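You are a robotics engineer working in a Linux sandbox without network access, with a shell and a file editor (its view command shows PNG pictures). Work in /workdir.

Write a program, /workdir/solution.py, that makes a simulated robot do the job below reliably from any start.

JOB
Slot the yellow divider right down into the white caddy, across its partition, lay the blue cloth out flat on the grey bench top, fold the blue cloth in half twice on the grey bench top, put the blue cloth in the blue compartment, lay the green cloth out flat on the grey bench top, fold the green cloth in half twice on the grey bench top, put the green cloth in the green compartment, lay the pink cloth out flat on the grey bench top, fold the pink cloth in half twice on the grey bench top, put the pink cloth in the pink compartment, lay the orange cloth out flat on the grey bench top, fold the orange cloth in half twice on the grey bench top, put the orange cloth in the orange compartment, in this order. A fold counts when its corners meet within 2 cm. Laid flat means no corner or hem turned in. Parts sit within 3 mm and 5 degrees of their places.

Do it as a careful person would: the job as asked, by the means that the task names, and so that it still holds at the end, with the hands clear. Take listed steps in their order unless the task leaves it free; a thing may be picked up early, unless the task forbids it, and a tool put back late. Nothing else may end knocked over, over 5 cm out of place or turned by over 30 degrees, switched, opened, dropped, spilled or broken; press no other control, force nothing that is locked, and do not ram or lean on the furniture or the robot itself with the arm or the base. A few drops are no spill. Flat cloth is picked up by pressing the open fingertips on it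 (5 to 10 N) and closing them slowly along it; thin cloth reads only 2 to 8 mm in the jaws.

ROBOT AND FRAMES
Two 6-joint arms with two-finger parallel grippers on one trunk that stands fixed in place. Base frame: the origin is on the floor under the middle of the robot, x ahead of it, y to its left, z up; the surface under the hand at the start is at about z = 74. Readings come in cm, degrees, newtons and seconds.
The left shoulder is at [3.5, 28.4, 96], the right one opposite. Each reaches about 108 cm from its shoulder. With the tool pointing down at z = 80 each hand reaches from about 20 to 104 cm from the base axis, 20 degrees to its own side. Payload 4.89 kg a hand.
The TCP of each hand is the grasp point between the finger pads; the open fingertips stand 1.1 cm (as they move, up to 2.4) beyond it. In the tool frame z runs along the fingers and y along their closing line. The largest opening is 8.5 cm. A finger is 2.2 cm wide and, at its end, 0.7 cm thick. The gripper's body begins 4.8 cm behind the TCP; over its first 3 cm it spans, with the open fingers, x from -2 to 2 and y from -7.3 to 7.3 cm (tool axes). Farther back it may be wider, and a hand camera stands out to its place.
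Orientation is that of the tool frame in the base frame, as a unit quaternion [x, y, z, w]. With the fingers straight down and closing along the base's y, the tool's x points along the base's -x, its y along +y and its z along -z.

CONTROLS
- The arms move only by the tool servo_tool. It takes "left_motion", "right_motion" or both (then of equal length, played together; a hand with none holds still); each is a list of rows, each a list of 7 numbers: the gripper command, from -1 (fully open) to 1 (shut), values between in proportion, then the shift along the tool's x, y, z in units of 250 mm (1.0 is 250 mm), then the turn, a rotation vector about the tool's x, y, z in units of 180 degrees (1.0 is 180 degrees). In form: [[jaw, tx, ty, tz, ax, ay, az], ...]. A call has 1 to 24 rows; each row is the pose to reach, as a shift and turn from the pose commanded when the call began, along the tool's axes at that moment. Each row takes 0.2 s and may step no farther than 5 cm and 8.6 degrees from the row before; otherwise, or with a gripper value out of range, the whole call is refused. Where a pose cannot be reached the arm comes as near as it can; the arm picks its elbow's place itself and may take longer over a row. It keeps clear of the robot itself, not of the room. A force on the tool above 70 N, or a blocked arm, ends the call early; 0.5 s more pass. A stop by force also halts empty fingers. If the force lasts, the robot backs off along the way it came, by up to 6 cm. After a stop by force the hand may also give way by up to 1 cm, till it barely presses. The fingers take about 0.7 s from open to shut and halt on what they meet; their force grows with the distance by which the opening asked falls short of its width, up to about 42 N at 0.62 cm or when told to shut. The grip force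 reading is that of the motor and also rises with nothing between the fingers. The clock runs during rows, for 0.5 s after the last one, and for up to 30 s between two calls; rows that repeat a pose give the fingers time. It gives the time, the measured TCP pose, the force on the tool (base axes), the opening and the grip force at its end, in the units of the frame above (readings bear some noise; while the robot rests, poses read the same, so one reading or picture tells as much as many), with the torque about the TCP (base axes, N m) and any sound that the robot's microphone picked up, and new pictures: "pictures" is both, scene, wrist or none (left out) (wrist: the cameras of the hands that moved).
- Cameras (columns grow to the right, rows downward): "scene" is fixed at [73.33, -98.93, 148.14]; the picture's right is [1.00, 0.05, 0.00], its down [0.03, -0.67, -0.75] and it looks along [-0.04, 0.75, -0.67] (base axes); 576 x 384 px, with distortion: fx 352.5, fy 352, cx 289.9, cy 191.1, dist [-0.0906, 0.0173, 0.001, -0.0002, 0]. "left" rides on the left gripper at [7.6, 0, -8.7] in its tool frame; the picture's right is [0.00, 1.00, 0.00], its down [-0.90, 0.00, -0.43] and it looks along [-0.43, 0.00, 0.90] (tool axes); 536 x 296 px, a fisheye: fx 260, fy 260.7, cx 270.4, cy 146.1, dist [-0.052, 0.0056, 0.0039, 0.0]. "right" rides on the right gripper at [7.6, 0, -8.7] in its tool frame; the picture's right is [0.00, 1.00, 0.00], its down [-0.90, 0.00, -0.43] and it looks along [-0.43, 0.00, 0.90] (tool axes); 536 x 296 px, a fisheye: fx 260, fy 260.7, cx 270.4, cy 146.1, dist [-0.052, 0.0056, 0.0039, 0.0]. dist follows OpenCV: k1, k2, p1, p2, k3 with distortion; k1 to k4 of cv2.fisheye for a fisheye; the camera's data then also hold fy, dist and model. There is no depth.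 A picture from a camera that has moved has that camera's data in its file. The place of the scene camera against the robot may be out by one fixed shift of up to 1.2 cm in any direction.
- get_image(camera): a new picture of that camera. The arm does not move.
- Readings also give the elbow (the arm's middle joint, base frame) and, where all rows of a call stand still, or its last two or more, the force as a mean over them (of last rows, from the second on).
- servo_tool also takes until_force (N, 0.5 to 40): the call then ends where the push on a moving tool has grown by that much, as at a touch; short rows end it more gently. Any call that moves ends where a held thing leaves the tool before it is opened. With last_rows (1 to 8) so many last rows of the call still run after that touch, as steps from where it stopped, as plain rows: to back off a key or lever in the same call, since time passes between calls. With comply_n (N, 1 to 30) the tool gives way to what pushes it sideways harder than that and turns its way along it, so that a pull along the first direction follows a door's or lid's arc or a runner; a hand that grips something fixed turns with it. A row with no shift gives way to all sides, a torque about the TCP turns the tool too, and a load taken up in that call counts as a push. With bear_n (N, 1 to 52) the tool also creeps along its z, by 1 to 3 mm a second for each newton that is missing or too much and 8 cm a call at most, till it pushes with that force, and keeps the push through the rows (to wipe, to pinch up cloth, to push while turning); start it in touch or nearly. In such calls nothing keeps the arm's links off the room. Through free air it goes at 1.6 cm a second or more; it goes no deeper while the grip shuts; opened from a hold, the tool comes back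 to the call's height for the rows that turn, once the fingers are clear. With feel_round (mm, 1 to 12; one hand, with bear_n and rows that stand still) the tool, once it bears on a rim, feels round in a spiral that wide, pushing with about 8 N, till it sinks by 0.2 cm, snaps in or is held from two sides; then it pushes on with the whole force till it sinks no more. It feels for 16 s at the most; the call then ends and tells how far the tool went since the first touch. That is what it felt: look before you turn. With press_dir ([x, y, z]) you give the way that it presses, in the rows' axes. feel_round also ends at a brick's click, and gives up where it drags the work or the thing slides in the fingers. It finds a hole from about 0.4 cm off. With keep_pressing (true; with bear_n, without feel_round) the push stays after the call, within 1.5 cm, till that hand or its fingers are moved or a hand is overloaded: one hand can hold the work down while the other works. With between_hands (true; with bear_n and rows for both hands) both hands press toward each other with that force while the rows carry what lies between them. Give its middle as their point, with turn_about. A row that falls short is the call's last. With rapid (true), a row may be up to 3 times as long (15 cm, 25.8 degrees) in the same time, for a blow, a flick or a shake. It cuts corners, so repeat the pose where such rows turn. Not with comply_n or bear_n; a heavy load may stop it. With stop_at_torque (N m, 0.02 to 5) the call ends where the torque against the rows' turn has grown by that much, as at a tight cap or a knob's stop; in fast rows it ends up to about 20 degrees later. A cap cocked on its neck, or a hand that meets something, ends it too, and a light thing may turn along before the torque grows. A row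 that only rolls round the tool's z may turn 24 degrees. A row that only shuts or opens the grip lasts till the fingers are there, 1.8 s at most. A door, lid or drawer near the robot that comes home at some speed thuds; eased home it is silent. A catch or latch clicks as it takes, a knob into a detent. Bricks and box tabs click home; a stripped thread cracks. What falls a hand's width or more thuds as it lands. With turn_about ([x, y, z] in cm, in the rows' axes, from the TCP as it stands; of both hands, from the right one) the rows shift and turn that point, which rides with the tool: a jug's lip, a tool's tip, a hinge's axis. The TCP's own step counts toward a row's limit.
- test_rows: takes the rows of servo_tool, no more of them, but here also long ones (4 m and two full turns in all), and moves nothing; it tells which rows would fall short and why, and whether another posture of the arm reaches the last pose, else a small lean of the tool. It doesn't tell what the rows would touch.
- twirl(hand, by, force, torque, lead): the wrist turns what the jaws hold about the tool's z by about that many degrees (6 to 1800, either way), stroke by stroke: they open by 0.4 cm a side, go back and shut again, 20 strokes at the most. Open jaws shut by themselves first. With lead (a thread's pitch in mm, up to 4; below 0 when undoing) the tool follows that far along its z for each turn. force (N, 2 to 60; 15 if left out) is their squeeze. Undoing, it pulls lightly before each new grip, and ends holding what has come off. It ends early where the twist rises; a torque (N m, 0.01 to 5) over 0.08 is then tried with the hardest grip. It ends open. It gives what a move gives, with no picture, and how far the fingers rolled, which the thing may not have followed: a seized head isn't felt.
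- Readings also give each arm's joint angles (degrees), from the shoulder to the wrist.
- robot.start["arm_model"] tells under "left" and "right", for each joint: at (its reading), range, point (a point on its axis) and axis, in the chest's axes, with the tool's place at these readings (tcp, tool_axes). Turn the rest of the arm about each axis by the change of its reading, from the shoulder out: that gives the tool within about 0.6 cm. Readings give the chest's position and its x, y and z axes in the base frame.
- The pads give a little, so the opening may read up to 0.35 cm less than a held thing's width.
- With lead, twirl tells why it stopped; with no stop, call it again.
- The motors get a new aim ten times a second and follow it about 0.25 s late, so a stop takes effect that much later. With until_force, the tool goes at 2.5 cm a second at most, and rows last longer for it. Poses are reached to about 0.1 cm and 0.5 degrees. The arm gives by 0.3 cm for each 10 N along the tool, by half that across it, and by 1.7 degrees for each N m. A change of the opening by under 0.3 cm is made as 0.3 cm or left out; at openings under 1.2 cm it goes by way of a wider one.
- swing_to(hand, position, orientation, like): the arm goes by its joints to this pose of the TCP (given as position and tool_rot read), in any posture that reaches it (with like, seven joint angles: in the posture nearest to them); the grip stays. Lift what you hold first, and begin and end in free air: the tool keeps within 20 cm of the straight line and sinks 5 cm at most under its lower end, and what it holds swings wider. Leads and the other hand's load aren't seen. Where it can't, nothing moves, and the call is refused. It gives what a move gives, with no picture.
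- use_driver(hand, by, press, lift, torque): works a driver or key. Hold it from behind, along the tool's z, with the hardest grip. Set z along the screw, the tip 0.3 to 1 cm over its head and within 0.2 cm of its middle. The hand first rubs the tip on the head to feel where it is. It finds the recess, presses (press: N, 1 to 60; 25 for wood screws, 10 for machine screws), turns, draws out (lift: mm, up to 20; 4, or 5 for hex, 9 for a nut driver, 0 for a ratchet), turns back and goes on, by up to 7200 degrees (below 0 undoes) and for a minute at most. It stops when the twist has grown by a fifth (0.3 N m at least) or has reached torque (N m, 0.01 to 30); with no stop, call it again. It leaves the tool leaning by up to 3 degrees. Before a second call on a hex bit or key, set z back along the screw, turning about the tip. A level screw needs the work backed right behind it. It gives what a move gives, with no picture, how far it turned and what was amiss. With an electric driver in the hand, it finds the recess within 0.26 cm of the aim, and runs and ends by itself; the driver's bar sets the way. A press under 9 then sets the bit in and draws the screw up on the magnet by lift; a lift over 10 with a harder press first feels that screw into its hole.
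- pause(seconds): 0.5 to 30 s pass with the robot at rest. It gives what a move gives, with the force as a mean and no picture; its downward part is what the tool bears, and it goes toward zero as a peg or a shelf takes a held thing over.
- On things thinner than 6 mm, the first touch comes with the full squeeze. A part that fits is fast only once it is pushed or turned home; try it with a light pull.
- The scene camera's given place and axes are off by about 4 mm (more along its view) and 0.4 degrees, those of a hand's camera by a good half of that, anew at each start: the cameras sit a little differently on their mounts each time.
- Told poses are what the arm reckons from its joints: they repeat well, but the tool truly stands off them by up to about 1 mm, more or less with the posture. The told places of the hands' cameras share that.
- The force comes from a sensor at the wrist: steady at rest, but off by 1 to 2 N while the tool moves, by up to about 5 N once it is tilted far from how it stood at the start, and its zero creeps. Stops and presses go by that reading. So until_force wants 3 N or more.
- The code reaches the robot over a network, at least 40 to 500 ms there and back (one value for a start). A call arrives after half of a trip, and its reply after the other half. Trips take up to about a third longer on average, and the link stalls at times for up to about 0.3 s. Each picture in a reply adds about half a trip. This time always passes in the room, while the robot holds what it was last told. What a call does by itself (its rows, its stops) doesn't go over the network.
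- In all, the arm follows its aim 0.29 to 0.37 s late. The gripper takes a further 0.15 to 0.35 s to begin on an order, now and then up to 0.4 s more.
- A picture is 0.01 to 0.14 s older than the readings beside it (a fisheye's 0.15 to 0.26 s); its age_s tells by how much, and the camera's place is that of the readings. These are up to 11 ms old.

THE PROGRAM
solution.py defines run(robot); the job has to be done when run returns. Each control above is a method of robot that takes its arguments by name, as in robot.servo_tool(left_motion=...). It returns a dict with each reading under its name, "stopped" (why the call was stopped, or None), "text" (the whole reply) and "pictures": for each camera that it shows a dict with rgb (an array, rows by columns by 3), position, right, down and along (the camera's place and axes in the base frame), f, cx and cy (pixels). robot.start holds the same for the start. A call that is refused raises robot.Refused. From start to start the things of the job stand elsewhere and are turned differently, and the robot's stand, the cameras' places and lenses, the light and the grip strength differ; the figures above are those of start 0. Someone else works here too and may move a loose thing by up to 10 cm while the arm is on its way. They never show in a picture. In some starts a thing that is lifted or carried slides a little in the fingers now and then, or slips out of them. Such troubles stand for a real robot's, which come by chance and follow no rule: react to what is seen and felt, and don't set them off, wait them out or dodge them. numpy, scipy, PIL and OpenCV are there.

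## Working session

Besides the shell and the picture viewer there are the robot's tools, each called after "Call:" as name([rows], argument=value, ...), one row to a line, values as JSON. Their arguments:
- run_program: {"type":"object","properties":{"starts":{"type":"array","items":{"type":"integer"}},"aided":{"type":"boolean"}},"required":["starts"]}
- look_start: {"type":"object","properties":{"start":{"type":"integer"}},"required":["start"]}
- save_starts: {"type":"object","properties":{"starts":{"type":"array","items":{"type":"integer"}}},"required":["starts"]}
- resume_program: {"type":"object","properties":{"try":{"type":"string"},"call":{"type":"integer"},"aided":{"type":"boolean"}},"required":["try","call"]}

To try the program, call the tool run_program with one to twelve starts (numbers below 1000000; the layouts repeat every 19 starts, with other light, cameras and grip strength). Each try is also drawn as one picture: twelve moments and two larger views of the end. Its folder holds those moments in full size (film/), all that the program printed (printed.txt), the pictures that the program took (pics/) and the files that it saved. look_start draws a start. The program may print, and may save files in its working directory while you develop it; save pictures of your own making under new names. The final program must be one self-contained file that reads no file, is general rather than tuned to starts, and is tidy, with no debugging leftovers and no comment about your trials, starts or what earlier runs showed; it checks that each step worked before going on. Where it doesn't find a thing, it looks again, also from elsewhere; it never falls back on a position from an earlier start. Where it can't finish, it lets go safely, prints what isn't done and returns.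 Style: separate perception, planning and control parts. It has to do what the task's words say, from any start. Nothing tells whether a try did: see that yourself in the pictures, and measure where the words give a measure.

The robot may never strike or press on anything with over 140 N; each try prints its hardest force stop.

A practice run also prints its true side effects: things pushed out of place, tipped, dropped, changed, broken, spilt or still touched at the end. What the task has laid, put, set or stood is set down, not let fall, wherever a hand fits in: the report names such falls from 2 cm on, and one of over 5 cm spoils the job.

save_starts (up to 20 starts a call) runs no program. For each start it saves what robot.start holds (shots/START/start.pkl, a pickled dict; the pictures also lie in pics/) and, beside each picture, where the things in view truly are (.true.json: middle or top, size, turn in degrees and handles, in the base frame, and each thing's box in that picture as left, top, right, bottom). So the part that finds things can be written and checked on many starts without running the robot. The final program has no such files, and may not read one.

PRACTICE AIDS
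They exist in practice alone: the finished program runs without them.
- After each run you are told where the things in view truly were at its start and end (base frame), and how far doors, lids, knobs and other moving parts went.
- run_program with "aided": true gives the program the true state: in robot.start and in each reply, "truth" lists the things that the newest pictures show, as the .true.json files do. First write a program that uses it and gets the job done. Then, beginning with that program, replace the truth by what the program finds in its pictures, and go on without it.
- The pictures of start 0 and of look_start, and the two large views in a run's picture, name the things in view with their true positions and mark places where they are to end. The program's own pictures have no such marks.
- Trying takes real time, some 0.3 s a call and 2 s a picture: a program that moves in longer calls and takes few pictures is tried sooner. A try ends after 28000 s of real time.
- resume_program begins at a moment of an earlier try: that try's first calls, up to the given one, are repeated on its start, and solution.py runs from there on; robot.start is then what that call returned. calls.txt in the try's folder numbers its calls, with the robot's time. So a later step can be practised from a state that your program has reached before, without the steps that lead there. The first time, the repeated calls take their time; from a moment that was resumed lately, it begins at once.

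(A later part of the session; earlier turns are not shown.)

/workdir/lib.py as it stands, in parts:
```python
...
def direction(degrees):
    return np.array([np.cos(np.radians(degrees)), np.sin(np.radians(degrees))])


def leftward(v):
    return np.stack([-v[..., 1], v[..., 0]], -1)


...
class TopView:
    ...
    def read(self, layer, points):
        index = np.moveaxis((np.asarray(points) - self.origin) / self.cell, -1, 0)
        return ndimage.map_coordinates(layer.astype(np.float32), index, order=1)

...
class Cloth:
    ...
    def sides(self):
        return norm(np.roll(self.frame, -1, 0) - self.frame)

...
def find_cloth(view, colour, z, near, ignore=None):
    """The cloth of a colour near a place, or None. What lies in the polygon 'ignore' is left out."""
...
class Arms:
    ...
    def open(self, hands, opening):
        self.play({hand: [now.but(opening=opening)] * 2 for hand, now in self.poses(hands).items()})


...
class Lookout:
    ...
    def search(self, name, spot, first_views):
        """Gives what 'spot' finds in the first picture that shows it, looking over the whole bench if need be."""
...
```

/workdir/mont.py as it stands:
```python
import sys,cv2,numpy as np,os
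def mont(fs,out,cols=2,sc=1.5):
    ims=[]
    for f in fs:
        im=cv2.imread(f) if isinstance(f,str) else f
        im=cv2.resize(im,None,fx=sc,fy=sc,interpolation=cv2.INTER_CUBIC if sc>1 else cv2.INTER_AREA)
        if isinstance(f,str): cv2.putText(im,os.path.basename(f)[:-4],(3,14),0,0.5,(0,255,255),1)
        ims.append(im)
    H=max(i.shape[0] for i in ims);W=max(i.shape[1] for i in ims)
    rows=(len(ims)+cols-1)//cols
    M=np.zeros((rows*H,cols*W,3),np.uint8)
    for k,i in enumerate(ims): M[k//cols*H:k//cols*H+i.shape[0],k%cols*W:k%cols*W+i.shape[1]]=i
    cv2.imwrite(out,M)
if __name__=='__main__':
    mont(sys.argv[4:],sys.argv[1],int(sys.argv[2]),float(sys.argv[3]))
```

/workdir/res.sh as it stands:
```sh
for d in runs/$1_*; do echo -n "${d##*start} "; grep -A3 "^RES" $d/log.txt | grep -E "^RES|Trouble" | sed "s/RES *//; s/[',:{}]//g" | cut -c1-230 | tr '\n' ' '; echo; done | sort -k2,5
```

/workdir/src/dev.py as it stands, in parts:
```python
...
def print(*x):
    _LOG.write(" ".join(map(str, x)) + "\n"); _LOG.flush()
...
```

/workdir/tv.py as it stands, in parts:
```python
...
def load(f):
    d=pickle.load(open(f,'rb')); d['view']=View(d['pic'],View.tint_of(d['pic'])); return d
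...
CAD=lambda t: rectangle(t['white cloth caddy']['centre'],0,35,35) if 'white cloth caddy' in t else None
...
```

```bash
cd /workdir && cat tv.py | head -40; cat > d1.py <<'EOF'
import sys,re
from tv import *
for run in sys.argv[1:]:
  for d in sorted(glob.glob(f'runs/{run}_*')):
    L=open(d+'/log.txt').read().split('\n'); way=None
    for l in L:
        if l.startswith('PLAN') and 'way' in l: way=direction(float(re.search(r'way(-?\d+)',l).group(1))); pl=l.split('|')[1]
        if l.startswith('SEE') and l.split()[3]=='0.4':
            n=int(l.split()[1]); cl=l.split()[2]; x=load(f'{d}/v{n:04d}.pkl'); t=x['truth'][cl+' cloth']
            c=find_cloth(x['view'],cl,74.4,t['centre'],CAD(x['truth']))
            C=np.array(t['own_corners']); s=(C[:,:2]-c.middle)@leftward(way); out=[]
            for side in (s>0,s<0):
                P=C[side]
                if len(P)!=2: continue
                b,tp=P[np.argsort(P[:,2])]
                out.append(f"d{(tp-b)[:2]@way:5.2f} out{(b-tp)[:2]@leftward(way)*np.sign(s[side][0]):5.2f} z{b[2]-74:.2f}/{tp[2]-74:.2f}")
            print(d[5:],cl,pl,*out,c.sides.round(1))
EOF
PYTHONPATH=.:$PYTHONPATH python3 d1.py 015 026 027
```

```text
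import sys,pickle,glob,numpy as np,cv2
from lib import *
from mont import mont
def load(f):
    d=pickle.load(open(f,'rb')); d['view']=View(d['pic'],View.tint_of(d['pic'])); return d
def draw(top,sc=1):
    im=np.clip(top.rgb[::-1,::-1,::-1]*190,0,255).astype(np.uint8).copy()
    im=cv2.resize(im,None,fx=sc,fy=sc,interpolation=cv2.INTER_CUBIC); n=top.rgb.shape[0]
    px=lambda p:(int((n-1-(p[1]-top.origin[1])/top.cell)*sc),int((n-1-(p[0]-top.origin[0])/top.cell)*sc))
    return im,px
def tile(f,cl,half=20,cell=0.125,z=74.5):
    d=load(f); t=d['truth'][cl+' cloth']
    top=TopView(d['view'],z,t['centre'],half,cell); im,px=draw(top)
    for k,c in enumerate(t['own_corners']):
        cv2.circle(im,px(c),3,(0,255,255),1); cv2.putText(im,f"{k}:{c[2]-74:.1f}",px(c),0,0.4,(0,255,255),1)
    cv2.putText(im,f[5:-4],(2,10),0,0.4,(255,255,255),1)
    return im
CAD=lambda t: rectangle(t['white cloth caddy']['centre'],0,35,35) if 'white cloth caddy' in t else None
def ctile(f,cl,half=16,cell=0.12,d=None,label=None):
    d=d or load(f); t=d['truth'][cl+' cloth']
    c=find_cloth(d['view'],cl,74.15,t['centre'],CAD(d['truth']))
    top=TopView(d['view'],74.15,c.middle if c else t['centre'],half,cell); im,px=draw(top)
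    for k,p in enumerate(t['own_corners']):
        cv2.circle(im,px(p),4,(0,255,255) if p[2]<74.9 else (255,255,0),1)
    if c:
        for p in c.outline[::3]: cv2.circle(im,px(p),0,(0,0,0),1)
        for k in c.corners():
            if k.promise>0.03:
                for w in (k.ahead,k.behind): cv2.line(im,px(k.tip),px(k.tip+2.5*w),(0,0,255),1)
                cv2.putText(im,f"{k.promise*100:.0f}",px(k.tip),0,0.45,(0,0,200),1)
    cv2.putText(im,label or f[5:-4]+('' if c and c.whole else ' CUT'),(2,10),0,0.4,(0,0,0),1)
    return im
015_start133 blue  2 way-45 t35 s0 d8  d-0.14 out 0.42 z0.10/0.30 d-0.21 out-0.21 z1.00/1.80 [25.5 12.5 25.5 12.7]
015_start133 pink  2 way-120 t35 s0 d8  d 0.26 out 0.66 z0.10/1.50 d-0.53 out-0.08 z0.50/1.20 [25.8 12.6 25.4 12.5]
015_start134 blue  2 way-60 t35 s0 d8  d 0.30 out 0.29 z0.10/0.10 d-0.74 out 0.31 z1.00/1.60 [25.5 12.3 25.7 12.7]
015_start134 orange  2 way-75 t20 s0 d4.2  d 0.46 out 1.78 z0.20/1.90 d 0.04 out-0.22 z0.40/0.70 [25.5 12.6 25.3 12.5]
015_start135 blue  2 way-60 t35 s0 d4.2  d-1.43 out 1.48 z0.10/0.60 d-0.15 out-1.07 z0.70/0.90 [26.5 12.7 25.3 12.5]
015_start135 orange  2 way-120 t35 s0 d4.2  d-0.64 out 0.49 z0.10/0.70 d 0.08 out-0.53 z0.20/0.60 [25.5 12.5 25.5 12.7]
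015_start137 blue  2 way-60 t35 s0 d8  d-0.25 out 0.43 z0.10/1.00 d-0.76 out 0.09 z1.00/1.30 [25.2 12.6 25.4 12.7]
015_start144 blue  2 way-60 t20 s0 d4.2  d-1.16 out 1.41 z0.10/1.30 d-0.81 out-0.80 z1.60/2.20 [26.3 12.8 25.5 12.6]
015_start144 pink  2 way75 t35 s0 d4.2  d 3.28 out-1.29 z0.40/0.60 d-0.40 out-0.83 z0.30/0.60 [26.3 12.3 25.8 13.9]
015_start144 orange  2 way-120 t35 s0 d8  d-0.45 out 0.03 z1.00/1.50 d-2.01 out 0.69 z0.10/3.10 [25.6 12.6 25.1 12.8]
015_start146 blue  2 way-75 t20 s0 d8  d-0.25 out 0.55 z0.10/1.00 d-0.59 out-0.26 z0.70/1.00 [25.3 12.6 25.3 12.4]
026_start228 blue  2 way-45  t35  d-0.21 out 0.78 z0.10/0.80 d-0.14 out-0.14 z0.70/0.90 [25.1 12.4 25.5 12.5]
026_start229 blue  2 way-60  t35  d 0.17 out 0.10 z0.10/0.40 d-0.36 out-0.02 z0.90/1.20 [25.3 12.7 25.9 12.6]
026_start230 blue  2 way-60  t35  d 0.48 out 0.97 z0.10/1.90 d-0.15 out-0.26 z0.80/1.00 [25.5 12.5 25.4 12.7]
026_start231 blue  2 way60  t35  d 0.34 out 1.19 z0.10/1.50 d-0.30 out-0.29 z1.00/1.10 [25.6 12.6 25.5 12.3]
026_start232 blue  2 way-60  t35  d-0.26 out 0.66 z0.10/1.10 d-0.51 out-0.28 z0.70/0.90 [25.6 12.8 25.7 12.6]
026_start234 blue  2 way-60  t35  d-0.05 out 0.09 z0.10/0.20 d-0.30 out-0.52 z0.70/0.80 [25.3 12.5 25.8 12.7]
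027_start209 blue  2 way-45  t35  d 0.49 out 0.78 z0.10/1.30 d-0.14 out-0.28 z0.80/1.00 [25.4 12.6 25.3 12.4]
027_start210 blue  2 way-60  t35  d-0.16 out 0.48 z0.10/0.40 d-0.34 out-0.38 z0.70/0.90 [25.6 12.7 25.2 12.5]
027_start211 blue  2 way-60  t35  d-0.24 out 0.21 z0.10/0.30 d-0.26 out 0.15 z0.90/1.00 [24.7 12.  25.3 12.5]
027_start212 blue  2 way60  t35  d-0.28 out 0.51 z0.10/0.20 d-0.11 out-0.41 z0.80/1.00 [25.6 12.6 25.5 12.5]
027_start213 blue  2 way-60  t35  d 0.08 out 0.86 z0.10/0.30 d-0.20 out-0.35 z1.00/1.20 [25.6 12.6 25.4 12.5]
027_start215 blue  2 way-60  t35  d-0.25 out 0.43 z0.10/0.10 d-0.19 out-0.12 z0.70/0.80 [25.4 12.7 25.7 12.7]
027_start216 blue  2 way-60  t20  d-0.25 out 0.43 z0.10/0.20 d-0.65 out-0.32 z1.20/1.30 [25.4 12.6 25.5 12.6]
027_start220 blue  2 way-60  t20  d-0.05 out 0.09 z0.10/1.20 d-0.71 out 0.18 z0.90/1.00 [24.9 12.5 25.4 12.4]
027_start222 blue  2 way-60  t20  d-0.40 out 0.69 z0.10/0.80 d-0.51 out-0.28 z0.90/1.30 [25.5 12.6 25.7 12.6]
027_start226 blue  2 way-60  t35  d 0.08 out 0.86 z0.10/1.70 d-0.27 out-0.07 z0.70/0.90 [25.3 12.6 25.4 12.6]
027_start227 blue  2 way60  t20  d 0.15 out 0.26 z0.20/1.50 d-0.81 out-0.00 z0.80/1.00 [25.5 12.6 25.9 12.6]
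```

```bash
cd /workdir && cat hang.py; ./res.sh 027; PYTHONPATH=.:$PYTHONPATH python3 hang.py 027
```

```text
from tv import *
import re
for d in sorted(glob.glob(f'runs/{sys.argv[1]}_*')):
    l=[x for x in open(d+'/log.txt') if x.startswith('RES {')]
    if not l: continue
    l=l[0]; n=int(re.search(r'\} (\d+) W',l).group(1)); fs=sorted(glob.glob(d+'/v*.pkl')); i=fs.index(f'{d}/v{n:04d}.pkl')
    W=float(re.search(r'W \[([\d.]+)',l).group(1))
    h=pickle.load(open(fs[i+1],'rb')); C=np.array(h['truth']['blue cloth']['own_corners'])
    hang=np.array([float(v) for v in re.search(r'hang \[(.*?)\]',l).group(1).split()])
    if hang.max()>12 or 'seq' in l or '7.4' in l[:20]: continue
    o=min(([3,0,1,2],[2,1,0,3],[0,3,2,1],[1,2,3,0]),key=lambda o:np.std(C[o,2]+hang)); C=C[o]
    L=np.array(pickle.load(open(fs[i+2],'rb'))['truth']['blue cloth']['own_corners'])[o]
    out=unit(-np.array(h['pic']['along'])[:2]); way=np.array([np.sign(L[:,0].mean()-C[:,0].mean()),0]); c=np.array(h['pic']['position'])
    print(d[-3:],W,o,'hang',hang,'fwd',((C-c)[:,:2]@way).round(1),'lat',((C-c)[:,:2]@out+8).round(1),'|',l[l.index('MAX'):l.index(' z[')])
218 ^^^^^^^^^^^   File "solution.py" line 1288 in check_hold     raise Trouble("the fingers hold nothing") <run_path>.Trouble the fingers hold nothing  
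210 deep 1 tilt 0 52 W [0.64 0.35] len [12.8 12.4 13.1 12.6] curl [0.9 0.7 0.1 0.4] hang [8.0 7.9 10.4 9.0] MAX 3.0 long[-0.1 2.0 0.6] lat[-0.3 -2.2 -1.0] z[1.1 1.0 0.3 0.2] E1.6 g1.39/1.33 p.64/.64 l.64/.35 top 1.6 splay 9 
213 deep 1 tilt 25 51 W [0.52 0.43] len [12.7 12.4 13.2 12.3] curl [1.2 1.0 0.1 0.3] hang [7.7 8.0 9.4 7.4] MAX 2.4 long[0.1 1.5 -0.7] lat[-0.1 -0.8 0.1] z[1.3 1.2 0.3 0.1] E0.4 g1.32/1.25 p.52/.48 l.52/.43 top 1.6 splay 6 
226 deep 1 tilt 25 56 W [0.41 0.67] len [12.6 12.5 13.1 12.2] curl [0.9 0.7 0.1 1.7] hang [7.3 7.7 9.1 7.1] MAX 2.1 long[0.2 1.4 -0.6] lat[-0.3 0.2 0.9] z[1.3 1.1 0.2 0.1] E0.8 g1.26/1.33 p.41/.70 l.41/.67 top 2.1 splay 6 
209 tilt 15 full 0 47 W [0.35 0.35] len [12.6 12.3 13.2 12.4] curl [1.0 0.8 0.1 1.3] hang [10.0 10.2 12.2 9.7] MAX 3.2 long[0.2 1.5 -1.0] lat[-0.2 -1.9 0.1] z[1.2 1.1 0.1 0.6] E1.1 p.49/.32 l.32/.32 P.35/.55 l.35/.55 c.35/.35 l.35/.35 P.52/.41 l.35/.35 c.35/.35 l.35/.35 top 1.7 splay 9 stow [[0.32]] MAX 2.3 long[0.3 1.8 0.1] lat[-0.1 -1.4 -0.7] z[1.7 1.7 1.0 0.7] 
212 tilt 15 full 0 49 W [0.59 0.84] len [12.4 12.9 12.6 13.0] curl [0.2 0.1 0.8 1.0] hang [9.9 11.7 9.3 8.9] MAX 3.4 long[1.5 -1.5 -1.8] lat[-0.8 -0.3 0.0] z[0.5 0.3 0.2 0.1] E1.0 p.44/.92 l.44/.92 P.44/.40 l.44/.40 c.40/.35 l.40/.35 P.40/.44 l.40/.40 c.59/.88 l.59/.84 top 1.9 splay 6 stow [[0.97]] MAX 2.7 long[1.4 -1.3 -1.3] lat[-0.4 -0.5 -0.6] z[0.9 0.6 0.7 0.5] 
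216 tilt 15 full 0 52 W [0.4 0.36] len [12.7 12.4 13.1 12.6] curl [1.3 1.2 0.1 0.2] hang [8.9 9.0 11.1 9.4] MAX 2.2 long[0.0 1.6 -0.2] lat[0.2 -1.3 -0.1] z[1.3 1.2 0.2 0.4] E1.1 p.43/.52 l.43/.52 P.43/.52 l.43/.52 c.40/.36 l.36/.36 P.40/.49 l.40/.43 c.49/.36 l.40/.36 top 1.8 splay 6 stow [[0.32]] MAX 3.2 long[0.1 2.6 1.0] lat[0.1 -1.2 -3.0] z[1.3 1.1 0.6 0.5] 
222 tilt 15 full 0 48 W [0.4 0.4] len [12.7 12.5 13.0 12.3] curl [1.3 0.9 0.1 0.8] hang [8.9 9.1 11.3 9.0] MAX 2.3 long[0.0 1.6 -0.3] lat[-0.3 -1.7 -0.7] z[1.4 1.1 0.2 0.2] E0.9 p.43/.88 l.43/.36 P.49/.56 l.43/.52 c.40/.36 l.36/.36 P.79/.56 l.76/.52 c.52/.40 l.40/.40 top 1.6 splay 9 stow [[0.59]] MAX 3.6 long[0.3 3.1 1.5] lat[-0.8 -1.8 -1.1] z[2.1 1.7 1.1 0.6] 
211 tilt 15 full 1 47 W [0.44 0.48] len [12.6 12.8 12.7 12.5] curl [1.0 0.9 0.1 0.3] hang [9.6 11.2 10.5 10.0] MAX 4.1 long[1.5 -0.6 -1.1] lat[-1.9 1.4 1.3] z[0.8 0.8 0.3 0.1] E2.4 p1.00/.44 l.92/.41 c.92/.41 l.92/.41 P.95/.48 l.88/.48 c.65/.36 l.65/.36 P.48/.56 l.44/.48 top 3.3 splay 6 stow [[0.44]] MAX 4.5 long[0.8 -1.4 -1.5] lat[-1.5 2.4 1.8] z[1.4 1.6 0.8 0.5] 
215 tilt 15 full 1 48 W [0.36 0.48] len [12.6 12.5 13.1 12.7] curl [0.8 0.7 0.1 0.1] hang [9.9 10.1 11.4 10.2] MAX 1.9 long[0.2 0.9 -0.6] lat[0.2 -0.3 0.8] z[1.1 1.0 0.2 0.3] E0.0 p.36/.48 l.36/.43 c.43/.32 l.41/.32 P.99/.56 l.99/.52 c.41/.32 l.41/.32 P.48/.52 l.36/.48 top 1.5 splay 6 ^^^^^^^^^^^   File "solution.py" line 1288 in check_hold     raise Trouble("the fingers hold nothing") <run_path>.Trouble the fingers hold nothing  
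220 tilt 15 full 1 50 W [0.81 0.53] len [12.4 12.6 12.8 12.7] curl [1.0 0.9 0.1 1.2] hang [9.0 9.3 11.3 10.0] MAX 2.8 long[0.2 2.0 0.8] lat[-0.4 -1.9 -1.0] z[1.3 1.2 0.3 0.1] E1.4 p.44/.55 l.44/.53 c.44/.32 l.44/.32 P.48/.76 l.48/.71 c.85/.32 l.81/.32 P.85/.53 l.81/.53 top 1.5 splay 6 ^^^^^^^^^^^   File "solution.py" line 1288 in check_hold     raise Trouble("the fingers hold nothing") <run_path>.Trouble the fingers hold nothing  
227 tilt 15 full 1 52 W [0.4 0.48] len [12.8 13.1 12.4 12.5] curl [1.5 0.2 0.8 1.0] hang [8.7 10.4 9.0 8.8] MAX 2.0 long[1.3 -0.5 -0.7] lat[-0.3 -0.5 -0.0] z[1.7 0.5 0.2 0.1] E0.7 p.44/.36 l.44/.36 c.40/.32 l.40/.32 P.32/.32 l.32/.32 c.44/.44 l.44/.44 P.40/.53 l.40/.48 top 1.7 splay 9 stow [[0.32]] MAX 1.1 long[1.1 0.0 0.1] lat[0.2 0.1 0.5] z[2.3 1.4 0.7 0.5] 
210 0.64 [2, 1, 0, 3] hang [ 8.   7.9 10.4  9. ] fwd [-1.1 -1.  -0.3  1.3] lat [-0.2 -0.8 -2.4 -1.5] | MAX 3.0 long[-0.1 2.0 0.6] lat[-0.3 -2.2 -1.0]
211 0.44 [2, 1, 0, 3] hang [ 9.6 11.2 10.5 10. ] fwd [-2.2 -1.6 -0.3  1.1] lat [-0.8 -2.9  0.2 -0.2] | MAX 4.1 long[1.5 -0.6 -1.1] lat[-1.9 1.4 1.3]
212 0.59 [3, 0, 1, 2] hang [ 9.9 11.7  9.3  8.9] fwd [-2.7 -1.9  0.4  0.8] lat [ 0.3 -0.2  0.1  0.7] | MAX 3.4 long[1.5 -1.5 -1.8] lat[-0.8 -0.3 0.0]
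213 0.52 [2, 1, 0, 3] hang [7.7 8.  9.4 7.4] fwd [-0.4 -0.4  0.9  2.4] lat [-0.  -0.4 -0.8 -0.5] | MAX 2.4 long[0.1 1.5 -0.7] lat[-0.1 -0.8 0.1]
215 0.36 [2, 1, 0, 3] hang [ 9.9 10.1 11.4 10.2] fwd [-1.5 -1.5 -0.7  0.7] lat [-0.6 -0.9 -1.5 -0.9] | MAX 1.9 long[0.2 0.9 -0.6] lat[0.2 -0.3 0.8]
216 0.4 [2, 1, 0, 3] hang [ 8.9  9.  11.1  9.4] fwd [-0.3 -0.4  0.9  1.3] lat [ 0.3 -0.1 -1.8 -0.6] | MAX 2.2 long[0.0 1.6 -0.2] lat[0.2 -1.3 -0.1]
220 0.81 [2, 1, 0, 3] hang [ 9.   9.3 11.3 10. ] fwd [-0.7 -0.4  1.2  2.3] lat [ 0.9  0.3 -1.2 -0.4] | MAX 2.8 long[0.2 2.0 0.8] lat[-0.4 -1.9 -1.0]
222 0.4 [2, 1, 0, 3] hang [ 8.9  9.1 11.3  9. ] fwd [-1.6 -0.9 -0.1  2.3] lat [ 0.5 -0.2 -1.7 -0.9] | MAX 2.3 long[0.0 1.6 -0.3] lat[-0.3 -1.7 -0.7]
226 0.41 [2, 1, 0, 3] hang [7.3 7.7 9.1 7.1] fwd [-1.8 -1.6 -0.8  2.2] lat [0.8 0.2 0.8 0.2] | MAX 2.1 long[0.2 1.4 -0.6] lat[-0.3 0.2 0.9]
227 0.4 [3, 0, 1, 2] hang [ 8.7 10.4  9.   8.8] fwd [-2.4 -1.6  1.   1.6] lat [-0.1 -0.9 -1.3 -0.7] | MAX 2.0 long[1.3 -0.5 -0.7] lat[-0.3 -0.5 -0.0]
```

```bash
cd /workdir && ./res.sh 026; ./res.sh 025; ./res.sh 024; cat src/e14.py | sed -n 14,60p
```

```text
229 w 5.3 gap 0.3 48 W [0.57 0.57] len [12.8 12.9 12.5 12.5] curl [0.4 0.1 0.9 1.2] hang [10.2 10.5 10.3 10.0] MAX 1.5 long[-0.1 -0.7 -1.4] lat[0.6 -0.0 0.5] z[0.9 0.4 0.3 0.3] E-0.4 stow [[0.36]] MAX 1.1 long[-0.2 -0.4 -0.4] lat[1.1 0.8 0.7] z[1.8 1.2 0.9 0.8] 
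231 w 5.3 gap 0.3 51 W [0.32 0.92] len [12.2 13.4 12.1 12.4] curl [1.5 0.1 1.0 1.1] hang [9.6 12.7 10.1 9.8] MAX 4.2 long[3.0 -0.2 -1.1] lat[-1.2 -1.3 -0.5] z[1.8 0.1 0.1 0.1] E1.9 stow [[0.36]] MAX 3.1 long[3.0 -0.1 0.0] lat[-0.8 -0.5 -0.3] z[2.4 0.5 0.7 0.5] 
234 w 5.3 gap 0.3 48 W [0.47 0.43] len [12.8 12.9 12.7 12.2] curl [0.2 0.1 0.8 0.7] hang [10.3 10.6 11.0 9.9] MAX 2.6 long[-0.0 -1.0 -1.9] lat[0.6 -1.8 0.4] z[0.6 0.2 0.1 0.2] E-0.3 stow [[0.31]] MAX 1.3 long[0.2 0.1 -1.0] lat[0.7 -0.1 0.5] z[1.5 1.3 0.5 0.7] 
228 w 5.3 gap 0.5 48 W [0.44 0.48] len [12.1 12.9 12.6 12.8] curl [0.8 0.1 0.7 0.9] hang [9.8 12.7 10.4 10.4] MAX 3.9 long[2.4 -0.3 -0.8] lat[-1.8 0.1 0.5] z[1.3 0.1 0.4 0.3] E1.9 stow [[0.55]] MAX 3.5 long[1.9 -1.0 -1.0] lat[-0.5 1.5 1.5] z[1.9 1.2 1.0 0.8] 
230 w 5.3 gap 0.5 52 W [0.43 0.49] len [12.4 13.4 12.2 12.4] curl [1.9 0.1 0.8 1.0] hang [9.8 12.6 10.3 10.0] MAX 3.1 long[1.6 -0.1 -0.6] lat[-1.2 0.8 1.0] z[2.8 0.8 0.3 0.4] E1.4 stow [[0.32]] MAX 3.8 long[2.2 -0.2 -0.4] lat[-0.3 2.3 2.5] z[3.1 1.8 0.6 0.5] 
232 w 5.3 gap 0.5 47 W [0.44 0.52] len [12.4 13.1 12.4 12.7] curl [1.1 0.1 0.7 0.9] hang [9.9 12.8 10.4 10.3] MAX 4.0 long[2.3 -0.4 -0.8] lat[-1.9 0.0 0.6] z[1.4 0.7 0.1 0.1] E1.7 stow [[0.33]] MAX 3.7 long[1.4 -1.2 -1.1] lat[-1.1 1.3 1.6] z[2.1 1.4 0.7 0.5] 
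211 w 4.4 inset 1.2 n 12 47 W [0.8 0.56] len [12.4 12.9 12.5 12.9] curl [0.9 0.1 1.0 1.6] hang [10.1 11.9 11.6 11.1] MAX 1.3 long[1.3 0.9 0.1] lat[0.3 -0.3 0.1] z[1.4 0.8 0.1 0.4] E0.0 stow [[0.32]] MAX 1.3 long[1.3 0.7 0.5] lat[0.3 0.4 0.8] z[1.8 2.0 0.6 0.5] 
216 w 4.4 inset 1.2 n 12 47 W [0.49 0.32] len [12.8 13.0 12.5 12.5] curl [0.3 0.1 0.9 1.5] hang [11.3 11.9 11.5 10.9] MAX 1.5 long[-0.0 -0.7 -1.4] lat[0.6 -0.2 0.1] z[1.0 0.2 0.1 0.1] E-0.4 stow [[0.52]] MAX 1.6 long[-0.0 -0.7 -1.2] lat[0.7 0.6 1.1] z[1.6 1.5 0.5 0.5] 
226 w 4.4 inset 1.2 n 12 52 W [0.41 0.3] len [12.1 12.5 12.9 12.5] curl [0.7 0.6 0.6 1.7] hang [10.7 11.6 11.7 10.9] MAX 2.7 long[0.5 -0.0 -2.1] lat[-0.6 -0.1 -1.2] z[1.0 1.0 0.1 0.1] E-0.2 stow [[0.48]] MAX 2.2 long[1.8 1.8 1.6] lat[-1.3 -0.9 -1.0] z[1.0 1.8 0.6 0.5] 
210 w 4.6 inset 1.2 tilt 25 49 W [0.41 0.41] len [12.7 13.0 12.5 12.6] curl [0.6 0.1 0.9 1.1] hang [10.6 11.7 11.3 11.0] MAX 0.8 long[0.7 0.5 0.0] lat[0.1 -0.1 0.4] z[1.0 0.6 0.1 0.1] E-0.3 ^^^^^^^^^^^^^ 
215 w 4.6 inset 1.2 tilt 25 48 W [0.24 0.2] len [12.7 13.1 12.5 12.5] curl [0.3 0.1 0.9 1.1] hang [10.2 13.1 12.9 10.3] MAX 12.3 long[5.9 4.2 -0.4] lat[-10.8 -8.3 -1.0] z[0.4 0.5 0.1 0.4] E7.5 stow [[0.24]] MAX 16.7 long[6.7 7.8 7.8] lat[-15.3 -7.4 -2.8] z[1.0 4.2 4.4 4.9] 
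222 w 4.6 inset 1.2 tilt 25 48 W [0.49 0.2] len [12.6 13.0 12.5 12.6] curl [0.4 0.1 0.9 1.7] hang [9.9 11.5 11.2 10.6] MAX 1.5 long[1.2 0.8 -0.3] lat[0.1 -1.1 -0.1] z[0.8 0.3 0.1 0.3] E0.4 stow [[0.32]] MAX 2.1 long[2.1 1.7 0.3] lat[-0.4 -1.0 0.2] z[1.1 1.5 0.5 0.5] 
209 w 5.3 inset 1.2 n 12 tilt 25 48 W [0.35 0.35] len [12.7 13.1 12.4 12.7] curl [0.4 0.1 0.8 1.0] hang [10.1 12.7 10.3 10.1] MAX 4.3 long[2.2 -0.5 -1.0] lat[-2.0 0.0 0.8] z[0.4 0.6 0.1 0.1] E2.9 stow [[0.32]] MAX 2.4 long[0.7 -1.4 -1.3] lat[0.0 1.1 1.3] z[1.4 1.3 0.7 0.5] 
212 w 5.3 inset 1.2 n 12 47 W [0.92 0.53] len [12.3 12.9 12.5 12.9] curl [0.4 0.2 1.0 1.2] hang [9.8 11.8 11.5 10.9] MAX 2.9 long[1.1 -0.3 -0.7] lat[-1.0 -2.9 -1.0] z[1.0 1.1 0.1 0.1] E0.3 stow [[0.33]] MAX 1.9 long[1.4 0.8 -0.1] lat[-0.5 -0.7 0.6] z[1.8 2.1 0.5 0.7] 
213 w 5.3 inset 1.2 n 12 tilt 25 47 W [0.32 0.41] len [12.6 12.8 12.7 12.3] curl [0.5 0.1 0.9 1.1] hang [9.9 11.3 10.4 9.7] MAX 2.3 long[1.2 -0.1 -1.0] lat[-0.9 -1.0 -0.2] z[1.0 0.1 0.1 0.1] E0.4 stow [[0.32]] MAX 2.7 long[1.0 -1.2 -0.8] lat[-0.3 1.2 1.0] z[1.3 0.9 0.7 0.7] 
218 w 5.3 inset 1.2 n 12 47 W [0.56 0.56] len [12.8 12.8 12.6 12.5] curl [0.9 0.1 0.9 1.3] hang [10.1 10.5 10.4 10.0] MAX 1.4 long[-0.1 -0.8 -1.4] lat[0.3 -0.4 0.3] z[1.0 0.2 0.1 0.1] E-0.2 stow [[0.4]] MAX 1.3 long[-0.4 -1.1 -1.2] lat[0.5 0.3 0.4] z[1.2 0.7 0.6 0.5] 
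220 w 5.3 inset 1.2 n 12 tilt 25 48 W [0.37 0.32] len [12.6 13.0 12.4 12.9] curl [0.5 0.1 0.9 1.6] hang [10.0 12.6 10.3 10.2] MAX 4.3 long[2.4 -0.4 -0.9] lat[-2.2 -0.3 0.5] z[0.9 0.5 0.2 0.1] E2.2 stow [[0.69]] MAX 2.1 long[1.7 -0.2 0.1] lat[-1.3 -0.4 -0.2] z[1.2 1.5 0.7 0.5] 
227 w 5.3 inset 1.2 n 12 50 W [0.36 0.84] len [12.6 12.3 13.1 12.4] curl [1.1 1.0 0.1 0.3] hang [9.9 10.2 12.7 9.9] MAX 4.5 long[0.1 2.0 -1.6] lat[-0.3 -1.4 1.3] z[1.4 1.3 0.1 0.3] E3.0 stow [[0.27]] MAX 3.2 long[-0.2 2.0 -0.7] lat[0.4 -0.7 1.0] z[1.5 1.6 0.5 0.6] 
193 n); s.note_laid(spot plan) 
207 n); s.note_laid(spot plan) 
192 w 5.3 inset 1.2 54 W [0.47 0.43] len [12.3 12.7 12.7 12.5] curl [0.3 0.1 1.0 1.3] hang [9.8 10.5 10.2 9.9] MAX 1.5 long[0.2 -0.6 -1.3] lat[0.3 -0.3 0.1] z[0.6 0.2 0.1 0.1] E-0.4 stow [[0.37]] MAX 0.8 long[0.1 -0.6 -0.6] lat[0.3 0.0 0.3] z[1.2 1.0 0.7 0.5] 
197 w 5.3 inset 1.2 47 W [0.48 0.36] len [12.1 12.9 12.6 12.5] curl [0.4 0.1 0.9 1.6] hang [9.6 10.6 10.3 9.9] MAX 1.5 long[0.4 -0.5 -1.1] lat[0.6 0.2 0.6] z[0.9 0.1 0.2 0.2] E-0.4 stow [[0.44]] MAX 1.0 long[0.8 0.7 0.8] lat[0.5 -0.4 -0.5] z[1.5 0.8 0.6 0.6] 
199 w 5.3 n 14 47 W [0.52 0.44] len [12.1 13.0 12.8 12.8] curl [1.4 0.1 0.6 0.8] hang [9.6 10.3 10.4 10.3] MAX 1.0 long[0.5 0.1 -0.2] lat[0.3 -0.6 -0.1] z[1.3 0.3 0.1 0.1] E-0.2 stow [[0.32]] MAX 0.8 long[0.6 -0.1 0.1] lat[0.6 0.3 0.4] z[2.5 1.1 0.7 0.5] 
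208 w 5.3 n 14 50 W [0.47 0.33] len [12.9 13.0 12.7 12.6] curl [0.9 0.8 0.1 0.4] hang [10.2 10.5 11.6 10.2] MAX 2.5 long[-0.2 -0.6 -2.5] lat[-0.1 -0.5 0.4] z[1.0 0.9 0.1 0.5] E-0.4 stow [[0.45]] MAX 2.1 long[-0.4 -0.2 -1.6] lat[-0.2 0.6 1.4] z[4.5 3.9 0.6 0.6] 
190 w 6.1 seq 1 51 W [0.45 0.35] len [12.2 12.9 12.6 12.8] curl [0.4 0.1 0.9 1.5] hang [9.8 11.7 9.1 8.7] MAX 4.5 long[1.5 -1.7 -2.3] lat[-0.7 0.9 1.7] z[0.2 0.2 0.1 0.1] E3.1 stow [[0.32]] MAX 3.7 long[0.4 -1.7 -1.7] lat[-0.8 2.0 2.3] z[2.4 2.9 0.7 0.5] 
194 w 6.1 seq 1 50 W [0.4 0.48] len [12.5 13.0 12.5 12.4] curl [0.4 0.1 1.0 1.8] hang [9.6 11.7 9.8 9.2] MAX 3.4 long[1.2 -1.0 -1.9] lat[-0.3 0.0 1.2] z[0.9 0.1 0.1 0.3] E2.0 stow [[0.33]] MAX 2.4 long[1.3 -0.8 -1.0] lat[0.0 0.4 0.6] z[1.5 0.9 0.6 0.5] 
201 w 6.1 seq 1 53 W [0.48 0.44] len [11.9 12.8 12.6 12.9] curl [0.5 0.1 1.0 1.6] hang [9.4 11.4 10.1 9.8] MAX 2.5 long[1.5 -0.2 -0.7] lat[-0.5 -0.2 0.6] z[0.8 0.3 0.1 0.1] E1.3 stow [[0.48]] MAX 2.3 long[0.8 -0.5 -0.8] lat[-0.3 0.8 1.3] z[1.6 1.6 0.5 0.5] 
191 w 7.4 48 W [0.51 0.36] len [12.5 13.0 12.6 13.0] curl [0.7 0.1 1.0 1.2] hang [8.9 10.3 9.9 9.6] MAX 1.6 long[0.8 -0.1 -0.6] lat[0.4 0.8 1.2] z[1.4 1.0 0.2 0.4] E0.3 stow [[0.29]] MAX 1.4 long[1.1 0.8 0.9] lat[-0.0 1.1 0.9] z[1.9 2.3 1.0 0.9] 
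196 w 7.4 48 W [0.44 0.36] len [12.7 13.0 12.5 12.5] curl [0.5 0.1 1.0 1.2] hang [10.1 11.6 9.1 8.8] MAX 4.5 long[1.0 -2.5 -2.9] lat[-0.6 0.1 1.6] z[1.2 1.0 0.1 0.5] E3.2 stow [[0.32]] MAX 2.6 long[1.0 -1.4 -1.4] lat[0.2 1.2 1.3] z[1.7 1.7 0.8 0.7] 
203 w 7.4 48 W [0.49 0.35] len [12.0 12.9 12.7 12.5] curl [0.5 0.1 0.8 0.9] hang [9.7 11.6 9.7 9.0] MAX 5.0 long[1.8 -1.1 -2.5] lat[-0.8 0.8 1.8] z[0.8 0.1 0.1 0.5] E3.6 stow [[0.32]] MAX 1.4 long[1.4 -0.0 -0.0] lat[0.3 0.1 0.3] z[1.4 0.5 0.7 0.6] 
    return s.see(42, 0.4)
def trial(robot):
    lo, s = prelude(robot); H, A = s.hands, s.arms
    v = VARS[OFFS.index(which(robot)) % len(VARS)]; print("VAR", v)
    doubled = first(s); spot = s.spot(); options = []
    for (line, swing), splay in itertools.product(midlines(doubled.frame, spot[2], 1.5), (6, 9, 12, 16, 20)):
        if line.span < CLOTH_SIDE / 2:
            line = replace(line, splay=splay); free = 12.9 - v["w"] / 2
            track = line.moved(spot, -swing, free + 0.7 - CLOTH_SIDE / 4)
            options.append((5 * splay + abs(swing) + 5 * line.sense * np.sign(spot[0] - 48), Laying(line.at(0, 0.3, 0, v["w"]), track, free, 8, 10, 0.7)))
    plan = H.choose(in_order(options)); note_sides("blue", plan, 2); poses = plan.grips
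    ch = max(HANDS, key=lambda h: poses[h].xy @ s.laid); oh = OTHER[ch]; rows = int(1.4 * v["w"] + 0.6)
    if v.get("seq"):
        H.travel(*({ch: poses[ch].raised(h), oh: poses[oh].raised(0.9)} for h in (0.9, 0.4, 0.18)))
        A.shut([ch], rows=rows, bear_n=7); A.look(oh)
        A.move([{oh: poses[oh].raised(0.18)}]); A.shut([oh], rows=rows, bear_n=4)
    else:
        H.travel(*({hand: pose.raised(height) for hand, pose in poses.items()} for height in (0.9, 0.4, 0.18)))
        A.shut(poses, rows=rows, gap=v["gap"], bear_n=v.get("n", 7))
    A.look(oh); A.look(ch); n = _N[0]
    A.move(H.lifts(poses, 0.25, 0.3, 0.35, 0.5, 3)); w = [A.width(oh), A.width(ch)]
    A.follow(plan.ascent(s.reach), step=2.7); A.look(oh)
    hang = A.pose(oh).tips[2] - corners_of("blue")[order(), 2]
    H.lay(plan); open_corner = -unit(plan.turned(s.laid) + plan.track.way); s.note_laid(spot, plan)
    cloth = s.see(30, 0.7); e = cloth.second_fold_error(open_corner)
    print("\nRES", v, n, "W", w, "len", fmt(abs(LAY[2][order()])), "curl", fmt(LAY["z"][order()]), "hang", fmt(hang), layers("blue", s.laid), f"E{e:.1f}")
    ways = []; _after(Hands, "lay", lambda self, r, p, *a: ways.append(p.track.way))
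    ws = []; _after(Hands, "clamp", lambda self, r, c: ws.append([self.arms.width(h) for h in c.yaws]))
    s.stow(cloth, open_corner)
    print("\nRES    stow", ws, layers("blue", ways[-1]))
def run(robot):
    try: trial(Spy(robot))
    except Stop: print("VAR STOP")
    except Exception: print("RES", _tb.format_exc()[-500:])
VARS = [dict(w=5.3, gap=0.5), dict(w=5.3, gap=0.3)]
```

```bash
cd /workdir && cat > pv.py <<'EOF'
import sys,pickle,glob,cv2,numpy as np
from mont import mont
T=[]
for a in sys.argv[3:]:
    d,ns=a.split(':')
    for n in ns.split(','):
        x=pickle.load(open(f'runs/{d}/v{int(n):04d}.pkl','rb')); im=np.ascontiguousarray(x['pic']['rgb'][:,:,::-1])
        if x['cam']!='scene' and sys.argv[2]!='1': im=np.ascontiguousarray(im[40:,120:420])
        cv2.putText(im,f"{d[-3:]}#{n}",(2,12),0,0.45,(0,0,255),1); T.append(im)
mont(T,'v/a.png',int(sys.argv[1]),float(sys.argv[2]))
EOF
grep -E "^  #[0-9]+ [a-z>_]* (left|right)" runs/027_start210/log.txt | tail -5;  grep -E "^  #[0-9]+ [a-z>_]* (left|right)" runs/026_start229/log.txt | tail -7; PYTHONPATH=.:$PYTHONPATH python3 pv.py 3 1.6 027_start210:51,52 026_start229:47,48 024_start191:47,48
```

```text
  #43 see_cloth>look_down>look_from>look right
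  #51 trial>look left
  #52 trial>look right
  #56 trial>look left
  #61 see_cloth>look_down>look_from>look right
  #43 see_cloth>look_down>look_from>look right
  #47 trial>look left
  #48 trial>look right
  #51 trial>look left
  #56 see_cloth>look_down>look_from>look right
  #63 trial>stow>look right
  #68 trial>stow>look_down>look_from>look right
```

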